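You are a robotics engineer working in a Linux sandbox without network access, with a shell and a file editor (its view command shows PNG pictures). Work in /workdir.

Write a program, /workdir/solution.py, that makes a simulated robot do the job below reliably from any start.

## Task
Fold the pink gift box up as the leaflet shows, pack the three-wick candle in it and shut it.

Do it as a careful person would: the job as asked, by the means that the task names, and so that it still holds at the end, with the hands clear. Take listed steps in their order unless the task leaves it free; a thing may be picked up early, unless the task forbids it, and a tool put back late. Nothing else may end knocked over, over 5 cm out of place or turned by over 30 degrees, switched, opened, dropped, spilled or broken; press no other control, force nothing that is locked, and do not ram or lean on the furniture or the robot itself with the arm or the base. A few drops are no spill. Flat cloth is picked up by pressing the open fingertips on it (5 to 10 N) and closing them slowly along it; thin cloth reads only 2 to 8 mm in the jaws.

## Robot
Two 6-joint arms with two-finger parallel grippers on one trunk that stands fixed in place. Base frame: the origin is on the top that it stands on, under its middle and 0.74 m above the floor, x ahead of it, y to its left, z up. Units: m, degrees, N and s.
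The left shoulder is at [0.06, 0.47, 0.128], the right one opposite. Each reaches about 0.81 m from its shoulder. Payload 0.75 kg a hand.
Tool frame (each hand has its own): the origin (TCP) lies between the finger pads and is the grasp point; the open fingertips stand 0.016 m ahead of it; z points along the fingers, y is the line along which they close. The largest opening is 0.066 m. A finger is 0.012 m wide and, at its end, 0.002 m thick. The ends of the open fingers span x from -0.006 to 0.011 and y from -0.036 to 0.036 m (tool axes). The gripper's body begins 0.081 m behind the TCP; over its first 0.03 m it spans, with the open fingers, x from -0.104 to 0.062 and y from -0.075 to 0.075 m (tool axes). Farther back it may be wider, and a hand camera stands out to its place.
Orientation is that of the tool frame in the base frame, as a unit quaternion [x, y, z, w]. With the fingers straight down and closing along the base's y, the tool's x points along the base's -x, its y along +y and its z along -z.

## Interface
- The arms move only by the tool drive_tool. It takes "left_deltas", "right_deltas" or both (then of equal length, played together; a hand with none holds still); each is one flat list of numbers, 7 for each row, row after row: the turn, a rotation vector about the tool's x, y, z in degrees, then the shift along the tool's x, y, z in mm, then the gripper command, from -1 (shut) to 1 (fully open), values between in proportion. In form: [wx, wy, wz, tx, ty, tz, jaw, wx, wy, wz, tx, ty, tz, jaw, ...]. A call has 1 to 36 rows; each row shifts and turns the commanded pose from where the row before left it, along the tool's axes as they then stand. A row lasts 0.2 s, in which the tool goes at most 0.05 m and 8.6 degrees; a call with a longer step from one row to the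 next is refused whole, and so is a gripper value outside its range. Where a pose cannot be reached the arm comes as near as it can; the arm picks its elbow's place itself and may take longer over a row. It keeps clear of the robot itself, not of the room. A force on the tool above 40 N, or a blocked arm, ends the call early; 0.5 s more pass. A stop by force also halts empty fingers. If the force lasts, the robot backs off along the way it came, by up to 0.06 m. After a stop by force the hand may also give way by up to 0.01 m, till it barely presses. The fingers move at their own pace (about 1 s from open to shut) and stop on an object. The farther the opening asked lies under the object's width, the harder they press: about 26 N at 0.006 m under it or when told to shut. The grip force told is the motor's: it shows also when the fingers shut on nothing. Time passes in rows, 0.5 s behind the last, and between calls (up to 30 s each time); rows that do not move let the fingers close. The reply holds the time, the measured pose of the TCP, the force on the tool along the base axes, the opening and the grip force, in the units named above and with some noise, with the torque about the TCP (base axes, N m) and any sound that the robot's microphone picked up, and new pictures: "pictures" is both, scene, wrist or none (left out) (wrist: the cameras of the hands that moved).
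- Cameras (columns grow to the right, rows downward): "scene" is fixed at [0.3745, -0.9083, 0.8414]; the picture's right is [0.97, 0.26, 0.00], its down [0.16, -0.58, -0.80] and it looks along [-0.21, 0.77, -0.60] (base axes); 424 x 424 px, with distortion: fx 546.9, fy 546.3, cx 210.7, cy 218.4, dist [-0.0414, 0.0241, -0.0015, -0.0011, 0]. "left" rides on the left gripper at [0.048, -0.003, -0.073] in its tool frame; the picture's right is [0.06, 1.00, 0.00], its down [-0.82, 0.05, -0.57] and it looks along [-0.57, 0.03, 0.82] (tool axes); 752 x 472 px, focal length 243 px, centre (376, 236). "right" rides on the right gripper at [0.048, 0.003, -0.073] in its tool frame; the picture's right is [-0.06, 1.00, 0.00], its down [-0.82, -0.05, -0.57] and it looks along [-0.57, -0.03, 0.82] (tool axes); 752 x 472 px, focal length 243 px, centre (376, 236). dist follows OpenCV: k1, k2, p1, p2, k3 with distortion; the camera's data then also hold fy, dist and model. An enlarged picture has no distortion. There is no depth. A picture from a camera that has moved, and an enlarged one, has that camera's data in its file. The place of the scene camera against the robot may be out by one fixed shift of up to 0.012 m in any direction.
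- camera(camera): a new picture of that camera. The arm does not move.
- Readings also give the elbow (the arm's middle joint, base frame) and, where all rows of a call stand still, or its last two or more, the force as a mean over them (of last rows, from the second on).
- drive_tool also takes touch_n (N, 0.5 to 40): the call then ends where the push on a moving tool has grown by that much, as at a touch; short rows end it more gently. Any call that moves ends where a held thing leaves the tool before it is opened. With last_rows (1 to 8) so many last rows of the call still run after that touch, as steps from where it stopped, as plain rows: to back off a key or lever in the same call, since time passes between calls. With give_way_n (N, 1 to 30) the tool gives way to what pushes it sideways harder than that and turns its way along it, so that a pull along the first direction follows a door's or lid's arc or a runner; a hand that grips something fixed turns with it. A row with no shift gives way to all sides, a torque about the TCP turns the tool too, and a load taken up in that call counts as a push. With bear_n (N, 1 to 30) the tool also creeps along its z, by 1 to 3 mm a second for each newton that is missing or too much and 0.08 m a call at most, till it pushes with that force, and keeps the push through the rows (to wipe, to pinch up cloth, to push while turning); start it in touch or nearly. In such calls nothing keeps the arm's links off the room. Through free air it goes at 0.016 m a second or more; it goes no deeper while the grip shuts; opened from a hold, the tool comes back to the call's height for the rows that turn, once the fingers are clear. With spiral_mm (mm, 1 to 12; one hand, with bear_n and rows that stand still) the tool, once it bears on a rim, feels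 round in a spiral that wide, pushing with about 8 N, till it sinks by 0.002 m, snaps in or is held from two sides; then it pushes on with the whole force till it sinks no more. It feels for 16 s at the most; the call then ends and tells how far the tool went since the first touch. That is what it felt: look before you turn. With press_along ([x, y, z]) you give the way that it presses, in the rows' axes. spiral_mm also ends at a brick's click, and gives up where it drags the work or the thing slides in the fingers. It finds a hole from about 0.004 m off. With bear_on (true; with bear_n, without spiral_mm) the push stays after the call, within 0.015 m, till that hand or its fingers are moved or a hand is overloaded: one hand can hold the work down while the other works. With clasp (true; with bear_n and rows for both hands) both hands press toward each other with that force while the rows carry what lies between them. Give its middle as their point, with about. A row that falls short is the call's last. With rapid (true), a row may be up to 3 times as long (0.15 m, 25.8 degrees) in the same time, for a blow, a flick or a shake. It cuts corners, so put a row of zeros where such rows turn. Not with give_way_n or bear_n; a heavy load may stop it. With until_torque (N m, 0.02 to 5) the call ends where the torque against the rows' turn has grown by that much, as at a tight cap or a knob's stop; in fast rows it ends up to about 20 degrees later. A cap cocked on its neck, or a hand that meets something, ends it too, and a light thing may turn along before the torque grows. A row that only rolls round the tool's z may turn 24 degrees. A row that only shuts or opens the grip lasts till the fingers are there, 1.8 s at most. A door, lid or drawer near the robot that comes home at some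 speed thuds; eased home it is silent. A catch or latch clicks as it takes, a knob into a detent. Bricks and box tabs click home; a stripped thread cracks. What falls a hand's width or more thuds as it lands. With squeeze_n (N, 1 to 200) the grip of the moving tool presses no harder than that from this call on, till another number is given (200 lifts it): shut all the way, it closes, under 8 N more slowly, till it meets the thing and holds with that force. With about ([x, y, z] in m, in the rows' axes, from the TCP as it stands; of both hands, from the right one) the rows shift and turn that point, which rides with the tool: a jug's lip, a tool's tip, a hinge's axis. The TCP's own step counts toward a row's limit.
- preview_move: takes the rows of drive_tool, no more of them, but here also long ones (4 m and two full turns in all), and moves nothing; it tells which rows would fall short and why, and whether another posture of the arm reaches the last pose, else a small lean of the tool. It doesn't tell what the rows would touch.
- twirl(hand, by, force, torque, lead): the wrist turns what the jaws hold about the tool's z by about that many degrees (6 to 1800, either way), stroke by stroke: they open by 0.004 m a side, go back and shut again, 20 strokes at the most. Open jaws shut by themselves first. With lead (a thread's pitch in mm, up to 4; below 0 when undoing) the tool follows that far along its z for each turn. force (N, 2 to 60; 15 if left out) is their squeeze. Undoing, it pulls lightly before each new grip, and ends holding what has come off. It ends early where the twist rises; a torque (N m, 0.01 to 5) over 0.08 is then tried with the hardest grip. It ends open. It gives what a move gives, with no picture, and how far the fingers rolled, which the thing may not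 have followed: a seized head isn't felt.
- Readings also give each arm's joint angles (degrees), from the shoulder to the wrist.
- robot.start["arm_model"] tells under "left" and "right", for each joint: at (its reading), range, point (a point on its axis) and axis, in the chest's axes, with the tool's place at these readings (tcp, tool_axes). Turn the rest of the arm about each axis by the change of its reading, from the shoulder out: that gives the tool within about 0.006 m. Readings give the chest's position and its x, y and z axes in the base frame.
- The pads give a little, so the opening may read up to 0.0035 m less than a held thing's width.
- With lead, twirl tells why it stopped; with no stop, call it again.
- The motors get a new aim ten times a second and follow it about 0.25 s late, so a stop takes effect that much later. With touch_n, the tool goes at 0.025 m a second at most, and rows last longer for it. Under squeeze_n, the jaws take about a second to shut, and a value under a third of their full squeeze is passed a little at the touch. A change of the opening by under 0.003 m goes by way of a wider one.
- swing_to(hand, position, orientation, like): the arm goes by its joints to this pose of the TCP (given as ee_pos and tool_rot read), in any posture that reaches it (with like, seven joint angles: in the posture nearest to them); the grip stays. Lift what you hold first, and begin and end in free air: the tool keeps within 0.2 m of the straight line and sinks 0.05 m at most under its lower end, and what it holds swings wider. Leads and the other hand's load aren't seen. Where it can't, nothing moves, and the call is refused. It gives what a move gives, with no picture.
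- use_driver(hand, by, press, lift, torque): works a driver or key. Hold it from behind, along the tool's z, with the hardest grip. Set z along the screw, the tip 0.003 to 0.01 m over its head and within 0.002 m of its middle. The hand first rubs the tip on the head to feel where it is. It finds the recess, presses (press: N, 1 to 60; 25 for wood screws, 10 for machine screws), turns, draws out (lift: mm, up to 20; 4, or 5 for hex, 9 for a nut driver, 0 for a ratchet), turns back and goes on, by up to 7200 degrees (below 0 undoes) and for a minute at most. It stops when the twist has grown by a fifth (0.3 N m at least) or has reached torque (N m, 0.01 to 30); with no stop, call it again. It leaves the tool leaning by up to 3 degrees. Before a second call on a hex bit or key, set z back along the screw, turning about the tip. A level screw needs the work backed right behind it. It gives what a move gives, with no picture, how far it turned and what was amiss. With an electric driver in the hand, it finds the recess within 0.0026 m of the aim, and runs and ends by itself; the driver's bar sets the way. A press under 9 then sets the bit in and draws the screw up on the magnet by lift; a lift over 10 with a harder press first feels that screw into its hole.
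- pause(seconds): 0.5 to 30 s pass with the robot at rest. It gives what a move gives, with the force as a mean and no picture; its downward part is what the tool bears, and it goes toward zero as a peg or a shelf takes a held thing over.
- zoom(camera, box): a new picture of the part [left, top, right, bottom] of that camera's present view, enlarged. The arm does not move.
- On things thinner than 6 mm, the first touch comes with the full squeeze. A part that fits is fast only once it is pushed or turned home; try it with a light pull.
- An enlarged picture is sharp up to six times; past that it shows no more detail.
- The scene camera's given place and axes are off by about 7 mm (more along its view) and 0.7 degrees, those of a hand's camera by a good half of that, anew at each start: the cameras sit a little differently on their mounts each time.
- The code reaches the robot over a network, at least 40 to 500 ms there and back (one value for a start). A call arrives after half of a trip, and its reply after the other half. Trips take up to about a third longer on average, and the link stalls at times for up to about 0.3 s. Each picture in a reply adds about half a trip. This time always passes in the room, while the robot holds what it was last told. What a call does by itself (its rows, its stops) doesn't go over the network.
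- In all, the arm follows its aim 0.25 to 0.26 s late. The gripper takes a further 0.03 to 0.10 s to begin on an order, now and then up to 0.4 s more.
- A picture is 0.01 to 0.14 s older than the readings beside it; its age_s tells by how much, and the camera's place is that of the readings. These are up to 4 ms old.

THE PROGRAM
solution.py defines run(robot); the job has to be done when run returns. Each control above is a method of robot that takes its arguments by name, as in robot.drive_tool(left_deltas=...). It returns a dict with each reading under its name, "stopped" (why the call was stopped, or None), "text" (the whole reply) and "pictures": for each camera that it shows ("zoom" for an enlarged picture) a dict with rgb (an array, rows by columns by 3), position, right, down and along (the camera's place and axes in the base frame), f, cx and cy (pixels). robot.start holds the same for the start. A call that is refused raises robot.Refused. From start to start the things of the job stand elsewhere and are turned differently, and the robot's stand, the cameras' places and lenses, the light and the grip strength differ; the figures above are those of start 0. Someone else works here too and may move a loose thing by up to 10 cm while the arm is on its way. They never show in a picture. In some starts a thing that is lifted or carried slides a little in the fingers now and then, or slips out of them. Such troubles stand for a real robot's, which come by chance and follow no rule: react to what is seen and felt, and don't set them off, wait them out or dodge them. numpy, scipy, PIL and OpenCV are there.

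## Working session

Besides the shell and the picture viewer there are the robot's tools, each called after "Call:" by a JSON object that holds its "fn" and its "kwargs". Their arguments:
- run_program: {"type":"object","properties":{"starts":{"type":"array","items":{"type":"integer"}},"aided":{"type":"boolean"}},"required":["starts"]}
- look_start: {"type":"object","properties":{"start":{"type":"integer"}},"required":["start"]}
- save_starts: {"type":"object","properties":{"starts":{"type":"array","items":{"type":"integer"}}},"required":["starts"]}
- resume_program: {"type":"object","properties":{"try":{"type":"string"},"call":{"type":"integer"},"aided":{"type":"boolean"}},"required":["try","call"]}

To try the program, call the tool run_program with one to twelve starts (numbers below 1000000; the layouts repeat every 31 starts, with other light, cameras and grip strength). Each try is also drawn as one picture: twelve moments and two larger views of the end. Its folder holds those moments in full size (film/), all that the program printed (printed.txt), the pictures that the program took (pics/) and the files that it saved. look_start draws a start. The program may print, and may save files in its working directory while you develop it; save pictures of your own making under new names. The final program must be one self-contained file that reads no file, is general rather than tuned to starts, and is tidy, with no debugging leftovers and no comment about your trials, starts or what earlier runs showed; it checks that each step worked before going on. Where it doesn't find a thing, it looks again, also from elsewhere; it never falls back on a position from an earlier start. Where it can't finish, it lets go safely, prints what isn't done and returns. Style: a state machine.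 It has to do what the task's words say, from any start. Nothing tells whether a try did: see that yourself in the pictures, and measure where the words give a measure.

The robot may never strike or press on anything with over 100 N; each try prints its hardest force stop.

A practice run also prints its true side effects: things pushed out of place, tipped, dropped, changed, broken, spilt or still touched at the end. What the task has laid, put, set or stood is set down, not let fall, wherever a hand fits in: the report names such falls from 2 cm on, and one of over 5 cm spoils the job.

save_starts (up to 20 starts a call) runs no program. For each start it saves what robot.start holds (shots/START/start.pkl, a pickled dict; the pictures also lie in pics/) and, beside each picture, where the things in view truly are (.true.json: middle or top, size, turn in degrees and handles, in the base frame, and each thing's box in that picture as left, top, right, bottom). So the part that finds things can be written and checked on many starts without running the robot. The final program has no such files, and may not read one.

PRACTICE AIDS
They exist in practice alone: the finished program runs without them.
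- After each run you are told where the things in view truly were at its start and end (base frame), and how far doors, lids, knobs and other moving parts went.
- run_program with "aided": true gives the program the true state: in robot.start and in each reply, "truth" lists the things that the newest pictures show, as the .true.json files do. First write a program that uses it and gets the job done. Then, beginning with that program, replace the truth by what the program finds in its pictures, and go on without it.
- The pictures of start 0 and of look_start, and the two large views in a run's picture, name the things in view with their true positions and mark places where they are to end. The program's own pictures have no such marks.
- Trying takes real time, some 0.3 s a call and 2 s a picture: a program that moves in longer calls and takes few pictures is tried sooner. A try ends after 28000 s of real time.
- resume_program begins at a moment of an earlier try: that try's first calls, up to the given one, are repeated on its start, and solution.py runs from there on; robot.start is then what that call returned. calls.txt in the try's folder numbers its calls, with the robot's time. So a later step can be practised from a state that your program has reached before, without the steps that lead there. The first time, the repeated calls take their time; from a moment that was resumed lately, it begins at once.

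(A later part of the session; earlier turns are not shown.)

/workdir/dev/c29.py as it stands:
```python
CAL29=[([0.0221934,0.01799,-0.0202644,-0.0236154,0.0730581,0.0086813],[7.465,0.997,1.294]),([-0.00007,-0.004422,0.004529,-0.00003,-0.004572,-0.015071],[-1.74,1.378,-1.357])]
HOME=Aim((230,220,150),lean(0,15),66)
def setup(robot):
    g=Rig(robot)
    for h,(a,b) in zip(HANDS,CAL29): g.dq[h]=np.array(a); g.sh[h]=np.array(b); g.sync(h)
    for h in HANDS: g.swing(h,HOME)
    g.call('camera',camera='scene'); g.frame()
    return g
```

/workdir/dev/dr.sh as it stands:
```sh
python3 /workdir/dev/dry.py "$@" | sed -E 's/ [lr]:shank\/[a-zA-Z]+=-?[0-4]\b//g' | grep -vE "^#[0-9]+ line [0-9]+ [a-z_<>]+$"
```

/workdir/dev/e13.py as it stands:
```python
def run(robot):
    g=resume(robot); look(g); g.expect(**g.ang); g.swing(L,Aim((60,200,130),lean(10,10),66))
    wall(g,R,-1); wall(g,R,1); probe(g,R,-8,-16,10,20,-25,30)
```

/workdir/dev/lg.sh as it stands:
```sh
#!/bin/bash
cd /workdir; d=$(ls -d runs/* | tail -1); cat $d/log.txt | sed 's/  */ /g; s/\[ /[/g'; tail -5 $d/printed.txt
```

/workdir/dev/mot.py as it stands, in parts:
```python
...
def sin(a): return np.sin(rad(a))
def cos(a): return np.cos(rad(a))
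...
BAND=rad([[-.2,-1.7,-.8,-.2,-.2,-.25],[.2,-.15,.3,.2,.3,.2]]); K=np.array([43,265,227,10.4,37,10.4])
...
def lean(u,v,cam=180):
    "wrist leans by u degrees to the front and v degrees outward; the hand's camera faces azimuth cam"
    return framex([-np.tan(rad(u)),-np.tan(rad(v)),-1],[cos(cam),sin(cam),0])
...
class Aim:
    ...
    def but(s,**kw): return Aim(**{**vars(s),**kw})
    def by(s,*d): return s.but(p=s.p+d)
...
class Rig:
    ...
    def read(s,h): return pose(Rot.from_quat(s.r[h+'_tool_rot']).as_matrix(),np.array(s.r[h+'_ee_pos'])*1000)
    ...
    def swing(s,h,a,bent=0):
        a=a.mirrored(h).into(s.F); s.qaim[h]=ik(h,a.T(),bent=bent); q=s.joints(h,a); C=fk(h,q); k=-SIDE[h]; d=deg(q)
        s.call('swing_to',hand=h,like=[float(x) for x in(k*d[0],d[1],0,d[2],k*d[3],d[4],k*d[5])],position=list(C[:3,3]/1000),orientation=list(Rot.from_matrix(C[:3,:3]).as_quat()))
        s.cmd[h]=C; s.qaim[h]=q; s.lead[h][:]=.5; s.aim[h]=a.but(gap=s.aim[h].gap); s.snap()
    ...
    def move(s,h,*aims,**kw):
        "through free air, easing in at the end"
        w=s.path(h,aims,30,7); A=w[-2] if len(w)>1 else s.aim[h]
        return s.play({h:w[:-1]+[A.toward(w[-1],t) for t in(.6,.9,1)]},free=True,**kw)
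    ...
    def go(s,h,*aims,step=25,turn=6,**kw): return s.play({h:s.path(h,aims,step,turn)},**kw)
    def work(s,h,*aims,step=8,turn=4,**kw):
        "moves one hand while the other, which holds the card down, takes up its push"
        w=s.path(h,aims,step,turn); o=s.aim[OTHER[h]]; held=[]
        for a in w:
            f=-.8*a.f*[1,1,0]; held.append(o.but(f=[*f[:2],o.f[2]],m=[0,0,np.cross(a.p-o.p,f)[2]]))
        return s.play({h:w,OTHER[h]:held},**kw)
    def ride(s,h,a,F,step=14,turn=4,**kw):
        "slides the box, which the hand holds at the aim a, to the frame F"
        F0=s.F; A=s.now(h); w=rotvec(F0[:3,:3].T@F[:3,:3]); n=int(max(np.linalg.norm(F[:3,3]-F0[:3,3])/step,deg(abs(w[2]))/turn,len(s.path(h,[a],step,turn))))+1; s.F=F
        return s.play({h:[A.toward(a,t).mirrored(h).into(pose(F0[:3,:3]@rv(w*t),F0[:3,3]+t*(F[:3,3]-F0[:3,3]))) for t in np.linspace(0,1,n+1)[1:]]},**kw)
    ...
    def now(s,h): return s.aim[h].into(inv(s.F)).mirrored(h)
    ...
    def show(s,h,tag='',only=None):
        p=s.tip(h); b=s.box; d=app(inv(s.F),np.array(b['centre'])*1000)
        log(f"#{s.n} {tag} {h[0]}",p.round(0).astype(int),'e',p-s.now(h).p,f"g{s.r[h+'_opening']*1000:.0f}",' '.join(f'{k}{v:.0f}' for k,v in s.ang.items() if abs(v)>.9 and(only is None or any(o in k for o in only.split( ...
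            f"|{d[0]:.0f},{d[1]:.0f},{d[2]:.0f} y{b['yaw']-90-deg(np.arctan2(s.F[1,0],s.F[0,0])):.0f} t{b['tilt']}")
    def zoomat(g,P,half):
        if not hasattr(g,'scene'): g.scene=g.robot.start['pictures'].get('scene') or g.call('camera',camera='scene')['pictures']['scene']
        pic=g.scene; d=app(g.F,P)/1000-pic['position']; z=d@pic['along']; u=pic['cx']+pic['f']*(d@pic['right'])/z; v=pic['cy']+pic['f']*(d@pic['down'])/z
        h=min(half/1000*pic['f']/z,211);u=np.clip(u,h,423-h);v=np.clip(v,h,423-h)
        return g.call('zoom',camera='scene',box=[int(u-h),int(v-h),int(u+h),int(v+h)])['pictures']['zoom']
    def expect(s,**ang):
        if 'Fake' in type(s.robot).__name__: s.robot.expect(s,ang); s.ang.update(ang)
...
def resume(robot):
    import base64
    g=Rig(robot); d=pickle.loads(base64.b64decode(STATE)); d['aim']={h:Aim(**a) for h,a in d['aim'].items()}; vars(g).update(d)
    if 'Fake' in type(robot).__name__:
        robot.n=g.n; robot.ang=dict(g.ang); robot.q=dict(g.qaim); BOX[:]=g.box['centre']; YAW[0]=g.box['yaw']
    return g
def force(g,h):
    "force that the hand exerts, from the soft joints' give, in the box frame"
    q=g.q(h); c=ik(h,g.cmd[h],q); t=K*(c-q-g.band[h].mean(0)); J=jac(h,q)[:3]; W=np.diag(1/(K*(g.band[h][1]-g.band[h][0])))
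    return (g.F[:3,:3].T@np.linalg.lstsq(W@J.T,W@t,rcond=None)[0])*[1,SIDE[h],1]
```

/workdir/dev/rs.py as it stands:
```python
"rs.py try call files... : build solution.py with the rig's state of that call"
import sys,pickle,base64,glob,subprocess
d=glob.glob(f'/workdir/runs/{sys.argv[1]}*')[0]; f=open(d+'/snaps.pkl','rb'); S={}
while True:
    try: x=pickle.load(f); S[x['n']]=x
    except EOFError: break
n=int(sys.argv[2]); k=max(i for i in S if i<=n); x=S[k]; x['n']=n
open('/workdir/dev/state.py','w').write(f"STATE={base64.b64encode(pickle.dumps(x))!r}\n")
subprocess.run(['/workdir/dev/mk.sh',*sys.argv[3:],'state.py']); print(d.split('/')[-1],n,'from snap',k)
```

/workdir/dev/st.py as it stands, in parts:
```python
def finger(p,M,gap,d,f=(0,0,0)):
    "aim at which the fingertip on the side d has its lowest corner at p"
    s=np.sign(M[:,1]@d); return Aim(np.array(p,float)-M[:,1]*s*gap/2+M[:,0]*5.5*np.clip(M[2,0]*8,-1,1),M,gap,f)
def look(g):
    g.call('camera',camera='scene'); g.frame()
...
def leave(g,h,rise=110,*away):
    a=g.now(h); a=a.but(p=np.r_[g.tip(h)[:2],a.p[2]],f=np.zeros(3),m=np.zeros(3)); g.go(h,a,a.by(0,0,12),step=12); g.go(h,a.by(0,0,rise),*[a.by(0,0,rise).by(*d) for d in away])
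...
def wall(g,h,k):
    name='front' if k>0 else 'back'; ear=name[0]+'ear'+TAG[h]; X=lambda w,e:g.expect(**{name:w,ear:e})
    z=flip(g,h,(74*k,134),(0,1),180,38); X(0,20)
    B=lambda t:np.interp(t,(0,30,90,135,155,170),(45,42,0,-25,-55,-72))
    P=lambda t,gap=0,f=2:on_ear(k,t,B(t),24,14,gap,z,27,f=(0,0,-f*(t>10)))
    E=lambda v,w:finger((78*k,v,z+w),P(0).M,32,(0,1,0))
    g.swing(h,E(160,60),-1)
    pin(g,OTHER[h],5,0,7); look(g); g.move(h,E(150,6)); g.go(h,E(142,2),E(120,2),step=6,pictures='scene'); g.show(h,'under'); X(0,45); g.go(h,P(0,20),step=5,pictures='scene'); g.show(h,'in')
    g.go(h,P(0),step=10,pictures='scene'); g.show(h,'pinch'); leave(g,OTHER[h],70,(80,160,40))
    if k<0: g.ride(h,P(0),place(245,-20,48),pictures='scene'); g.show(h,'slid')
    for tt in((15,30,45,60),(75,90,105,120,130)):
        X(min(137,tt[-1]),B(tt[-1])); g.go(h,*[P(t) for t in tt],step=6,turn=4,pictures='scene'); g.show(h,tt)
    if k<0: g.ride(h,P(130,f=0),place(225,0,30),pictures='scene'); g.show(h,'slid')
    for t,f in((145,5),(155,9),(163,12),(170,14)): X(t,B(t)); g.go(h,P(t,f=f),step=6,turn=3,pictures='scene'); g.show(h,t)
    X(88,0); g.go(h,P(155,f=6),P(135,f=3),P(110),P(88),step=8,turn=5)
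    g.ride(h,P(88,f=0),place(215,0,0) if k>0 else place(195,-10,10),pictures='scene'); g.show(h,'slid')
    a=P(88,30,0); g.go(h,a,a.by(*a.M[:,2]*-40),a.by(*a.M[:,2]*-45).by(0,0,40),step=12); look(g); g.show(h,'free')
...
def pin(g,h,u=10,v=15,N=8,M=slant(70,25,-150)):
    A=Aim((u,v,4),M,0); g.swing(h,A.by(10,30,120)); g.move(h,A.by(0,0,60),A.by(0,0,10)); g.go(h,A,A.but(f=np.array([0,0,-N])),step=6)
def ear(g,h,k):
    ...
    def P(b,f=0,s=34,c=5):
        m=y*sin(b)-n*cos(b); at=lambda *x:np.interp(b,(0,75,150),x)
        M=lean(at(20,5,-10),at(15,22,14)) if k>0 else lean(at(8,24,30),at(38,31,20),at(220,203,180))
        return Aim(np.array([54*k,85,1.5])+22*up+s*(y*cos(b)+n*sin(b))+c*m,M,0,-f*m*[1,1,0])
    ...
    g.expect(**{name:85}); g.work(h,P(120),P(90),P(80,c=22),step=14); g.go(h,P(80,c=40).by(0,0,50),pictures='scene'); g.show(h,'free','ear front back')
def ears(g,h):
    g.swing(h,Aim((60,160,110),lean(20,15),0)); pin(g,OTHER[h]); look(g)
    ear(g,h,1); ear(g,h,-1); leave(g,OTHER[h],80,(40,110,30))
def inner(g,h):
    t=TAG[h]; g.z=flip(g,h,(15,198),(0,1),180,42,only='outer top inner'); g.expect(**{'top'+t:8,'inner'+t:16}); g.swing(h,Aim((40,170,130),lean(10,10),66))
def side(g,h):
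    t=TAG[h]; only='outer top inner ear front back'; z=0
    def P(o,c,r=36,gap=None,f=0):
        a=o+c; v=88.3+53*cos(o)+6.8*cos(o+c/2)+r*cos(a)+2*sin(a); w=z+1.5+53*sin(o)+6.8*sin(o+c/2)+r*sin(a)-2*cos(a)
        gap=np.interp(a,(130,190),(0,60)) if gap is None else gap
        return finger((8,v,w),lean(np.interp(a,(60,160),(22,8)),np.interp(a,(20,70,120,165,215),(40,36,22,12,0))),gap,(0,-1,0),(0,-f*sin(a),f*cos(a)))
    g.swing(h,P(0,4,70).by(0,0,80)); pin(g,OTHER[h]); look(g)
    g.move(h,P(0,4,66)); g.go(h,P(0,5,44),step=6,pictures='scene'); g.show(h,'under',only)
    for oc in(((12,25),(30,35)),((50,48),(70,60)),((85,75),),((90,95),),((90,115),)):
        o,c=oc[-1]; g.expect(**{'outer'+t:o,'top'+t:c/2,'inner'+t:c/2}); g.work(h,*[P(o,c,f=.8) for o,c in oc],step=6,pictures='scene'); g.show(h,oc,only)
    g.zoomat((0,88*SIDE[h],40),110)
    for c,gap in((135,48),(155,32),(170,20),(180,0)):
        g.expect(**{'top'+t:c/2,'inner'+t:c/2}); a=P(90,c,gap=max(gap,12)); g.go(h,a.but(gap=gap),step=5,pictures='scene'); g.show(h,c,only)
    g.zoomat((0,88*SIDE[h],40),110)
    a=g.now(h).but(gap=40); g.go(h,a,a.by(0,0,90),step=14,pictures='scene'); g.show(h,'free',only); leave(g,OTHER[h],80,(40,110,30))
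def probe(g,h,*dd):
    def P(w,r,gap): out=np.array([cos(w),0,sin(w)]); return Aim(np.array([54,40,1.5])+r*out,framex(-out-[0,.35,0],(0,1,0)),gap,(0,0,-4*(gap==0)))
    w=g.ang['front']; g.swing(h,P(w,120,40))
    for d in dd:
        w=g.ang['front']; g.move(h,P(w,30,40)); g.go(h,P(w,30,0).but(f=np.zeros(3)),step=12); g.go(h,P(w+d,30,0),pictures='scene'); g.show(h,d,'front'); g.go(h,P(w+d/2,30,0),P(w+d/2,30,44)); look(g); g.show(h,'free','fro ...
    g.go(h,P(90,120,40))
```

```bash
cd /workdir/dev; python3 - <<'E'
s=open('st.py').read()
a=s.index("    if k<0: g.ride(h,P(130,f=0)"); b=s.index("    g.ride(h,P(88,f=0)")
s=s[:a]+'''    o=OTHER[h]; X(136,B(136)); g.go(h,P(136,f=3),pictures='scene'); look(g); g.show(h,136)
    Q=lambda t,f=0,c=2:Aim((k*(54+40*cos(t)+c*sin(t)),15,z+2.5+40*sin(t)-c*cos(t)),lean(12*k,15,90-60*k if k<0 else 180),0,(0,0,-f))
    g.swing(o,Q(136,c=30).by(0,0,80)); g.move(o,Q(136,c=10)); g.go(o,Q(139,3),step=5)
    a=P(136,32,0); out=a.by(*a.M[:,2]*-45).by(0,0,8); g.go(h,a,out,step=14,pictures='scene'); g.show(o,'alone')
    for t,f in((150,6),(160,10),(168,13),(175,15)): X(t,B(t)); g.go(o,Q(t,f),step=5,pictures='scene'); g.show(o,f'{t} {force(g,o)}')
    X(136,B(136)); g.go(o,Q(160,6),Q(137,3),step=5,pictures='scene'); g.show(o,'up'); look(g)
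    g.go(h,a,step=10); g.go(h,P(136),step=10,pictures='scene'); g.show(h,'again'); g.go(o,Q(137,c=12),Q(137,c=30).by(0,0,70),Q(137,c=30).by(0,190,100),step=25)
    X(88,0); g.go(h,P(110),P(88),step=8,turn=5)
'''+s[b:]
s=s.replace("((15,30,45,60),(75,90,105,120,130))","((15,30,45,60,75,90,105,120,130),)")
open('st.py','w').write(s)
E
sed -i 's/probe(g,R,-8,-16,10,20,-25,30)/probe(g,R,-8,-16,10,20,-25,22)/' e13.py;  python3 rs.py 032 11 mot.py geo.py c29.py st.py e13.py; ./dr.sh q | head -34
```

```text
032_start29 11 from snap 10
  swing left [ -71.  -20.  128.   -6.   55. -107.]
  swing right [ 58.   9. 106.   6.  64.  17.]
  swing right [  31.   -1.  139. -103.  -45.  -55.]
  swing left [ -72.    5.  105.    2.   41. -152.]
#31 line 269 wall r:rail/table=11
#32 line 269 wall r:rail/table=8
#33 line 270 wall r:rail/table=8
#36 line 271 wall r:rail/table=8
  swing left [ -83.   32.   60.   20.   80. -103.]
#53 line 280 wall l:cam/mast=-2 l:wrist/mast=-3 l:motor/mast=10 l:rail/mast=6
#54 line 281 wall r:cam/innerR=8
#55 line 282 wall r:cam/innerR=8
#56 line 283 wall r:elbow=-154
  swing right [56. 16. 96.  4. 65. 45.]
  swing right [  30.   23.  103. -130.  -79.  169.]
  swing left [ -68.    8.  102.  -16.   47. -108.]
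#75 line 269 wall r:rail/table=11
#76 line 269 wall r:rail/table=8
#77 line 270 wall r:rail/table=8
  swing left [-64.  18.  84. -15.  65. -67.]
#97 line 281 wall r:cam/innerR=8
#98 line 282 wall r:cam/innerR=8
  swing right [ 58.  15.  90.  13.  61. -35.]
#104 line 325 probe r:shank/front=-6
#114 line 325 probe r:shank/front=-5
#119 line 325 probe r:rail/lid=-5 r:rail/wingR=-3
#129 line 325 probe r:rail/lid=-7 r:wrist/tuck=5 r:rail/wingR=-6
calls 132 time 230
```

```bash
cd /workdir/dev; sed -i 's/Q(137,c=30).by(0,0,70),Q(137,c=30).by(0,190,100)/Q(137,c=30).by(0,0,70),Q(137,c=30).by(40-40*k,150,110)/' st.py; sed -i 's/probe(g,R,-8,-16,10,20,-25,22)/probe(g,R,-8,-16,10,15,-25,20)/' e13.py; python3 rs.py 032 11 mot.py geo.py c29.py st.py e13.py; ./dr.sh | grep -v probe
```

```text
032_start29 11 from snap 10
#31 line 269 wall r:rail/table=11
#32 line 269 wall r:rail/table=8
#33 line 270 wall r:rail/table=8
#36 line 271 wall r:rail/table=8
#54 line 281 wall r:cam/innerR=8
#55 line 282 wall r:cam/innerR=8
#56 line 283 wall r:elbow=-154
#75 line 269 wall r:rail/table=11
#76 line 269 wall r:rail/table=8
#77 line 270 wall r:rail/table=8
#97 line 281 wall r:cam/innerR=8
#98 line 282 wall r:cam/innerR=8
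calls 132 time 229
```

Call:
{"fn": "resume_program", "kwargs": {"try": "032_start29", "call": 11, "aided": true}}

```text
start 29: the program ran to its end; ended at 260 s after 122 calls; force stops 1, the hardest at 40 N; side effects: none; picture: runs/047_start29/film.png
truly, at the start (base frame, m): pink gift box middle [0.222, -0.014, 0.002], turned 89.0 degrees; three-wick candle middle [0.108, 0.269, 0.017], turned 28.0 degrees; pink gift box inside top [0.218, -0.014, 0.003], turned 89.0 degrees; pink gift box left front ear middle [0.3, -0.123, 0.002], turned to -0.0 degrees (shut 90.0, open 0.0); pink gift box front wall middle [0.302, -0.014, 0.002], turned to 0.0 degrees (shut 90.0, open 0.0); pink gift box left outer wall middle [0.22, -0.129, 0.002], turned to -0.0 degrees (shut 90.0, open 0.0); pink gift box left wall top middle [0.22, -0.158, 0.002], turned to 0.0 degrees (shut 90.0, open 0.0); pink gift box right front ear middle [0.302, 0.094, 0.002], turned to -0.0 degrees (shut 90.0, open 0.0); pink gift box left inner wall middle [0.22, -0.188, 0.002], turned to 0.0 degrees (shut 90.0, open 0.0); pink gift box left back ear middle [0.141, -0.121, 0.002], turned to 0.0 degrees (shut 90.0, open 0.0); pink gift box right outer wall middle [0.223, 0.101, 0.002], turned to -0.0 degrees (shut 90.0, open 0.0); pink gift box back wall middle [0.141, -0.013, 0.002], turned to -0.0 degrees (shut 90.0, open 0.0); pink gift box right inner wall middle [0.223, 0.161, 0.002], turned to 0.0 degrees (shut 90.0, open 0.0); pink gift box right wall top middle [0.223, 0.131, 0.002], turned to 0.0 degrees (shut 90.0, open 0.0); pink gift box right back ear middle [0.143, 0.096, 0.002], turned to 0.0 degrees (shut 90.0, open 0.0); pink gift box left lid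 wing middle [0.06, -0.108, 0.002], turned to 0.0 degrees (shut 90.0, open 0.0)
truly, at the end (base frame, m): pink gift box middle [0.219, -0.023, 0.002], turned 99.0 degrees; three-wick candle middle [0.108, 0.269, 0.017], turned 28.0 degrees; pink gift box inside top [0.215, -0.024, 0.003], turned 99.0 degrees; pink gift box front wall middle [0.274, -0.015, 0.028], turned to 86.9 degrees (shut 90.0, open 0.0); pink gift box left front ear middle [0.293, -0.121, 0.026], turned to -7.4 degrees (shut 90.0, open 0.0); pink gift box right lid wing middle [0.134, 0.061, 0.107], turned to 0.5 degrees (shut 90.0, open 0.0); pink gift box lid middle [0.148, -0.034, 0.106], turned to 0.3 degrees (shut 90.0, open 0.0); pink gift box left lid wing middle [0.163, -0.129, 0.107], turned to 0.2 degrees (shut 90.0, open 0.0); pink gift box tuck flap middle [0.136, -0.036, 0.18], turned to -0.0 degrees (shut 90.0, open 0.0); pink gift box left outer wall middle [0.236, -0.137, 0.002], turned to 0.5 degrees (shut 90.0, open 0.0); pink gift box back wall middle [0.161, -0.032, 0.028], turned to 80.2 degrees (shut 90.0, open 0.0); pink gift box left back ear middle [0.172, -0.139, 0.025], turned to -14.0 degrees (shut 90.0, open 0.0); pink gift box left wall top middle [0.241, -0.166, 0.002], turned to 1.0 degrees (shut 90.0, open 0.0); pink gift box right back ear middle [0.138, 0.073, 0.025], turned to -17.6 degrees (shut 90.0, open 0.0); pink gift box right front ear middle [0.262, 0.093, 0.026], turned to -12.1 degrees (shut 90.0, open 0.0); pink gift box right inner wall middle [0.192, 0.149, 0.002], turned to -0.0 degrees (shut 90.0, open 0.0)
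truly, parts that move: pink gift box left front ear turns from 90 (shut) to 0 (open) degrees: -0 at the start, -30.7 to 44.8 on the way, -7.4 at the end; pink gift box front wall turns from 90 (shut) to 0 (open) degrees: 0 at the start, 0 to 150.6 on the way, 86.9 at the end; pink gift box left outer wall turns from 90 (shut) to 0 (open) degrees: -0 at the start, -0 to 2.7 on the way, 0.5 at the end; pink gift box left wall top turns from 90 (shut) to 0 (open) degrees: 0 at the start, 0 to 1 on the way, 1 at the end; pink gift box right front ear turns from 90 (shut) to 0 (open) degrees: -0 at the start, -30.1 to 0.4 on the way, -12.1 at the end; pink gift box left inner wall turns from 90 (shut) to 0 (open) degrees: 0 at the start, -0.1 to 0 on the way, 0 at the end; pink gift box left back ear turns from 90 (shut) to 0 (open) degrees: 0 at the start, -31.1 to 44.9 on the way, -14 at the end; pink gift box right outer wall turns from 90 (shut) to 0 (open) degrees: -0 at the start, -0 to 0.4 on the way, 0.4 at the end
```

```bash
cd /workdir/dev; ./lg.sh | cut -c1-170 | grep -v "level\|shut\|under\| in \| top "
```

```text
#24 free r [-71 111 63] e [-0.4 0.7 -4. ] g65 bearR17 |0,-0,2 y0 t0
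#33 pinch r [-77 96 13] e [1.1 1.4 2.8] g2 bearR45 |1,1,2 y0 t0
#36 slid r [-75 96 15] e [3.5 0.6 5. ] g2 bearR45 |1,1,3 y1 t1
#38 (15, 30, 45, 60, 75, 90, 105, 120, 130) r [-42 102 23] e [0.8 3.8 1.3] g2 front1 bearR-22 back127 |3,-1,2 y-0 t0
#40 136 r [-44 100 23] e [1. 3.8 1.7] g2 front1 bearR-26 back134 |0,0,2 y-0 t0
#44 alone l [-29 18 29] e [-3.4 3.1 0. ] g0 front1 bearR-5 back134 |1,-1,2 y-0 t0
#45 150 [0.2 -1.3 -4.9] l [-26 19 24] e [-6.1 4.3 1.4] g0 front1 bearL-4 bearR-7 back140 |1,-0,2 y-0 t0
#46 160 [-0.2 -1.6 -6.6] l [-25 19 22] e [-7.8 4.3 5.1] g0 front1 bearL-14 bearR-16 back144 |1,-0,2 y-0 t0
#47 168 [-0.7 -2.5 -9.8] l [-23 19 19] e [-8.2 4.3 8.1] g0 front1 bearL-23 bearR-24 back148 |1,-0,2 y-0 t0
#48 175 [-1.6 -3.7 -11.6] l [-22 19 18] e [-8. 4.1 11. ] g0 front1 bearL-30 bearR-31 back150 |1,-0,2 y-0 t0
#49 up l [-29 20 26] e [-3.3 5.4 -3.9] g0 front1 bearL-18 bearR-17 back135 |2,2,2 y-0 t0
#52 again r [-41 98 20] e [0.2 0.4 -1.3] g2 front1 bearL-18 bearR-23 back137 |1,-1,2 y-0 t0
#55 slid r [-51 100 27] e [3.6 0.9 2.4] g2 front1 bearL-18 bearR-14 back84 |-22,12,5 y16 t2
#57 free r [-72 135 87] e [2.4 0.2 2.7] g30 front1 bearL-18 bearR-14 back82 |0,0,2 y0 t0
#69 free r [74 108 60] e [-0.5 -0.6 -7.8] g66 fearR19 bearL-18 bearR-14 back82 |0,0,2 y0 t0
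#78 pinch r [79 93 11] e [1.5 -1.7 0.7] g2 fearR44 bearL-18 bearR-14 back82 |0,0,2 y0 t0
#82 (15, 30, 45, 60, 75, 90, 105, 120, 130) r [41 99 23] e [-1.2 1.2 1.1] g2 fearR-21 front130 bearL-18 bearR-14 back82 |-4,-4,2 y3 t0
#84 136 r [39 97 22] e [-1.4 1. 0.9] g2 fearL-2 fearR-26 front136 bearL-18 bearR-14 back82 |0,-0,2 y-0 t0
#88 alone l [28 16 28] e [3.4 1.4 -1.4] g0 fearL-4 fearR-8 front138 bearL-18 bearR-14 back82 |-1,-0,2 y-0 t0
#89 150 [-2.1 -3.4 -11.5] l [27 16 24] e [6.2 1. 0.4] g0 fearL-7 fearR-9 front141 bearL-18 bearR-14 back82 |-4,-0,2 y-0 t0
#90 160 [-2.7 -4.3 -12. ] l [25 16 21] e [8. 1. 4.4] g0 fearL-15 fearR-16 front144 bearL-18 bearR-14 back82 |-4,0,2 y-0 t0
#91 168 [-4.2 -9. -22.8] l [23 16 19] e [8.2 1.2 7.8] g0 fearL-23 fearR-24 front148 bearL-18 bearR-14 back82 |-4,0,2 y-0 t0
#92 175 [-3.7 -7.5 -20.3] l [22 16 18] e [7.7 1. 11. ] g0 fearL-30 fearR-31 front151 bearL-18 bearR-14 back82 |-4,0,2 y-0 t0
#93 up l [29 18 25] e [2.8 3.5 -5.1] g0 fearL-17 fearR-15 front136 bearL-18 bearR-14 back82 |-5,1,2 y-0 t0
#96 again r [39 98 18] e [-1.9 0.1 -3.3] g4 fearL-17 fearR-19 front136 bearL-18 bearR-14 back82 |-6,-3,2 y3 t0
#99 slid r [55 99 22] e [0.1 -0.4 -2. ] g2 fearL-17 fearR1 front89 bearL-18 outerR3 topR1 bearR-14 back81 |0,0,8 y1 t4
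#101 free r [56 138 85] e [1.2 0.2 -0.1] g30 fearL-17 fearR-7 front88 bearL-18 topR1 bearR-14 back81 |0,0,2 y0 t0
#105 -8 r [59 42 30] e [-0.1 2.4 -1.1] g2 front81 |1,-4,2 y1 t0
#107 free r [54 40 24] e [-0.8 2.9 -7.6] g44 front82 |0,0,2 y0 t0
#110 -16 r [68 42 29] e [2.2 1.5 0.4] g2 front68 |2,-3,3 y1 t1
#112 free r [58 42 21] e [-1.3 3.7 -8.9] g44 front71 |0,-0,2 y0 t0
#115 10 r [58 42 31] e [-0.3 1.8 -0.3] g2 front80 |-0,-1,2 y1 t0
#117 free r [60 40 28] e [-0.9 2.2 -2.5] g44 front80 |0,0,2 y0 t0
#120 15 r [52 44 25] e [0.3 3.6 -5.9] g2 front95 |1,-1,2 y1 t0
#122 free r [58 39 30] e [1.8 1.9 -1.2] g44 front89 |0,0,2 y0 t0
#125 -25 r [69 43 25] e [1.3 3.5 -3.2] g2 front67 |3,-3,3 y2 t2
#127 free r [55 41 25] e [-1.4 2.4 -6. ] g44 front74 |0,0,2 y0 t0
#130 20 r [52 42 32] e [0.4 2. 0.3] g2 front94 |1,-2,2 y1 t0
#132 free r [56 40 28] e [0.1 1.8 -3.6] g44 front87 |0,0,2 y0 t0
```

```bash
cd /workdir/dev
grep STOPPED ../runs/047*/log.txt; grep -B1 STOPPED ../runs/047*/log.txt | head -1
python3 - <<'E'
s=open('st.py').read()
a=s.index("    o=OTHER[h]; X(136"); b=s.index("    g.ride(h,P(88,f=0)")
s=s[:a]+'''    for t,f in((142,6),(153,11)): X(t,B(t)); g.go(h,P(t,f=f),step=6,turn=3,pictures='scene'); g.show(h,t)
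    X(88,0); g.go(h,P(135,f=3),P(110),P(88),step=8,turn=5)
'''+s[b:]
s=s.replace("(0,30,90,135,155,170),(45,42,0,-25,-55,-72)","(0,30,90,135,153),(45,42,0,-25,-35)")
a=s.index("def ears(g,h):"); b=s.index("def inner(")
s=s[:a]+'''def ears(g,h):
    g.swing(h,Aim((60,160,110),lean(20,15),0)); pin(g,OTHER[h]); look(g)
    ear(g,h,1); ear(g,h,-1)
def upright(g,h):
    w=g.ang['back']; M=lean(0,45,200); a=Aim((-54-115*cos(w)-25,108,115*sin(w)),M,0)
    g.move(h,a.by(70,70,0),a.by(0,60,0),a); g.expect(back=94,lid=12); g.work(h,Aim((-50,108,115),M,0,(.3,0,0)),Aim((-15,108,112),M,0,(.7,0,0)),pictures='scene'); g.show(h,'push')
    g.expect(back=87,lid=0); g.work(h,Aim((-70,108,115),M,0),step=12); g.go(h,Aim((-70,165,120),M,0),pictures='scene'); g.show(h,'free')
    M=lean(25,10); g.move(h,Aim((100,150,110),M,0),Aim((100,55,60),M,0),Aim((92,55,40),M,0)); g.expect(front=94); g.work(h,Aim((55,55,40),M,0,(-1.5,0,0)),pictures='scene'); g.show(h,'push')
    g.expect(front=87); g.work(h,Aim((80,55,40),M,0)); g.go(h,Aim((95,120,100),M,0),pictures='scene'); g.show(h,'free')
'''+s[b:]
a=s.index("def side(g,h):"); b=s.index("def probe(")
s=s[:a]+'''def on_side(o,c,r=38,gap=None,f=0,z=0):
    a=o+c; t=np.interp(c,(0,134,180),(0,20,66)); v=88.3+53*cos(o)+6.8*cos(o+t)+r*cos(a)+2*sin(a); w=z+1.5+53*sin(o)+6.8*sin(o+t)+r*sin(a)-2*cos(a)
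    gap=np.interp(a,(130,190),(0,60)) if gap is None else gap
    return finger((4,v,w),lean(np.interp(a,(60,160),(22,8)),np.interp(a,(20,70,120,165,215),(40,36,22,12,0))),gap,(0,-1,0),(0,-f*sin(a),f*cos(a)))
def curl(g,h):
    t=TAG[h]; only='outer top inner ear front back'.replace('r ','r'+t+' ').replace('top','top'+t); P=on_side
    g.move(h,P(0,4,70).by(0,0,80),P(0,4,66)); g.go(h,P(0,5,44),step=6)
    for oc in(((12,25),(30,35),(50,45),(70,55),(85,70)),((90,95),(90,112))):
        o,c=oc[-1]; g.expect(**{'outer'+t:o,'top'+t:c/7,'inner'+t:c*6/7}); g.work(h,*[P(o,c,f=1) for o,c in oc],step=6,pictures='scene'); g.show(h,oc[-1],only)
def click(g,h):
    t=TAG[h]; only='outer top inner ear front back'.replace('r ','r'+t+' ').replace('top','top'+t); P=on_side
    for c,gap,f in((130,52,2),(142,42,3),(154,32,4),(166,22,4),(178,12,4),(180,0,4)):
        g.expect(**{'top'+t:c-114,'inner'+t:114}); a=P(90,c,gap=max(gap,10)); g.go(h,a.but(gap=gap,f=np.array([0,0,-f*sin(c)])),step=5,pictures='scene'); g.show(h,c,only)
    g.zoomat((0,88*SIDE[h],40),110)
    a=g.now(h).but(gap=40); g.go(h,a,a.by(0,0,90),step=14,pictures='scene'); g.show(h,'free',only)
'''
open('st.py','w').write(s)
open('e13.py','w').write('''def run(robot):
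    g=resume(robot); look(g); g.expect(**g.ang); g.swing(L,Aim((60,200,130),lean(10,10),66))
    wall(g,R,-1); wall(g,R,1)
    g.swing(R,Aim((40,170,130),lean(10,10),66)); inner(g,L); inner(g,R); ears(g,R); leave(g,L,80,(40,110,30)); ears(g,L); upright(g,L); curl(g,L); click(g,L); leave(g,R,80,(40,110,30))
''')
E
python3 rs.py 032 11 mot.py geo.py c29.py st.py e13.py; ./dr.sh | grep -v "rail/table=\(8\|11\)"
```

```text
STOPPED stopped in row 6 (right hand): the force on the tool passed its limit at 40 N (the reading
#24 free r [-71 111  63] e [-0.4  0.7 -4. ] g65 bearR17 |0,-0,2 y0 t0
032_start29 11 from snap 10
#41 line 275 wall r:cam/innerR=8
#42 line 276 wall r:cam/innerR=8
#43 line 277 wall r:elbow=-154
#70 line 274 wall r:d405/wingR=5
#71 line 275 wall r:cam/innerR=8
#72 line 276 wall r:cam/innerR=8
#133 line 300 upright r:cam/lid=4 r:rail/wingR=1
#134 line 301 upright l:shank/wingL=-6
#136 line 302 upright l:jump=-16
#137 line 302 upright Lrail/Rrail=12
#138 line 303 upright Lrail/Rrail=15
#146 line 318 click Lrail/Rrail=14 Lrail/Rcam=15
#147 line 318 click Lrail/Rrail=14
#148 line 318 click Lrail/Rrail=14
#149 line 318 click Lrail/Rrail=14
#151 line 320 click Lrail/Rrail=15
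#153 line 222 leave Lrail/Rrail=15
calls 153 time 306
```

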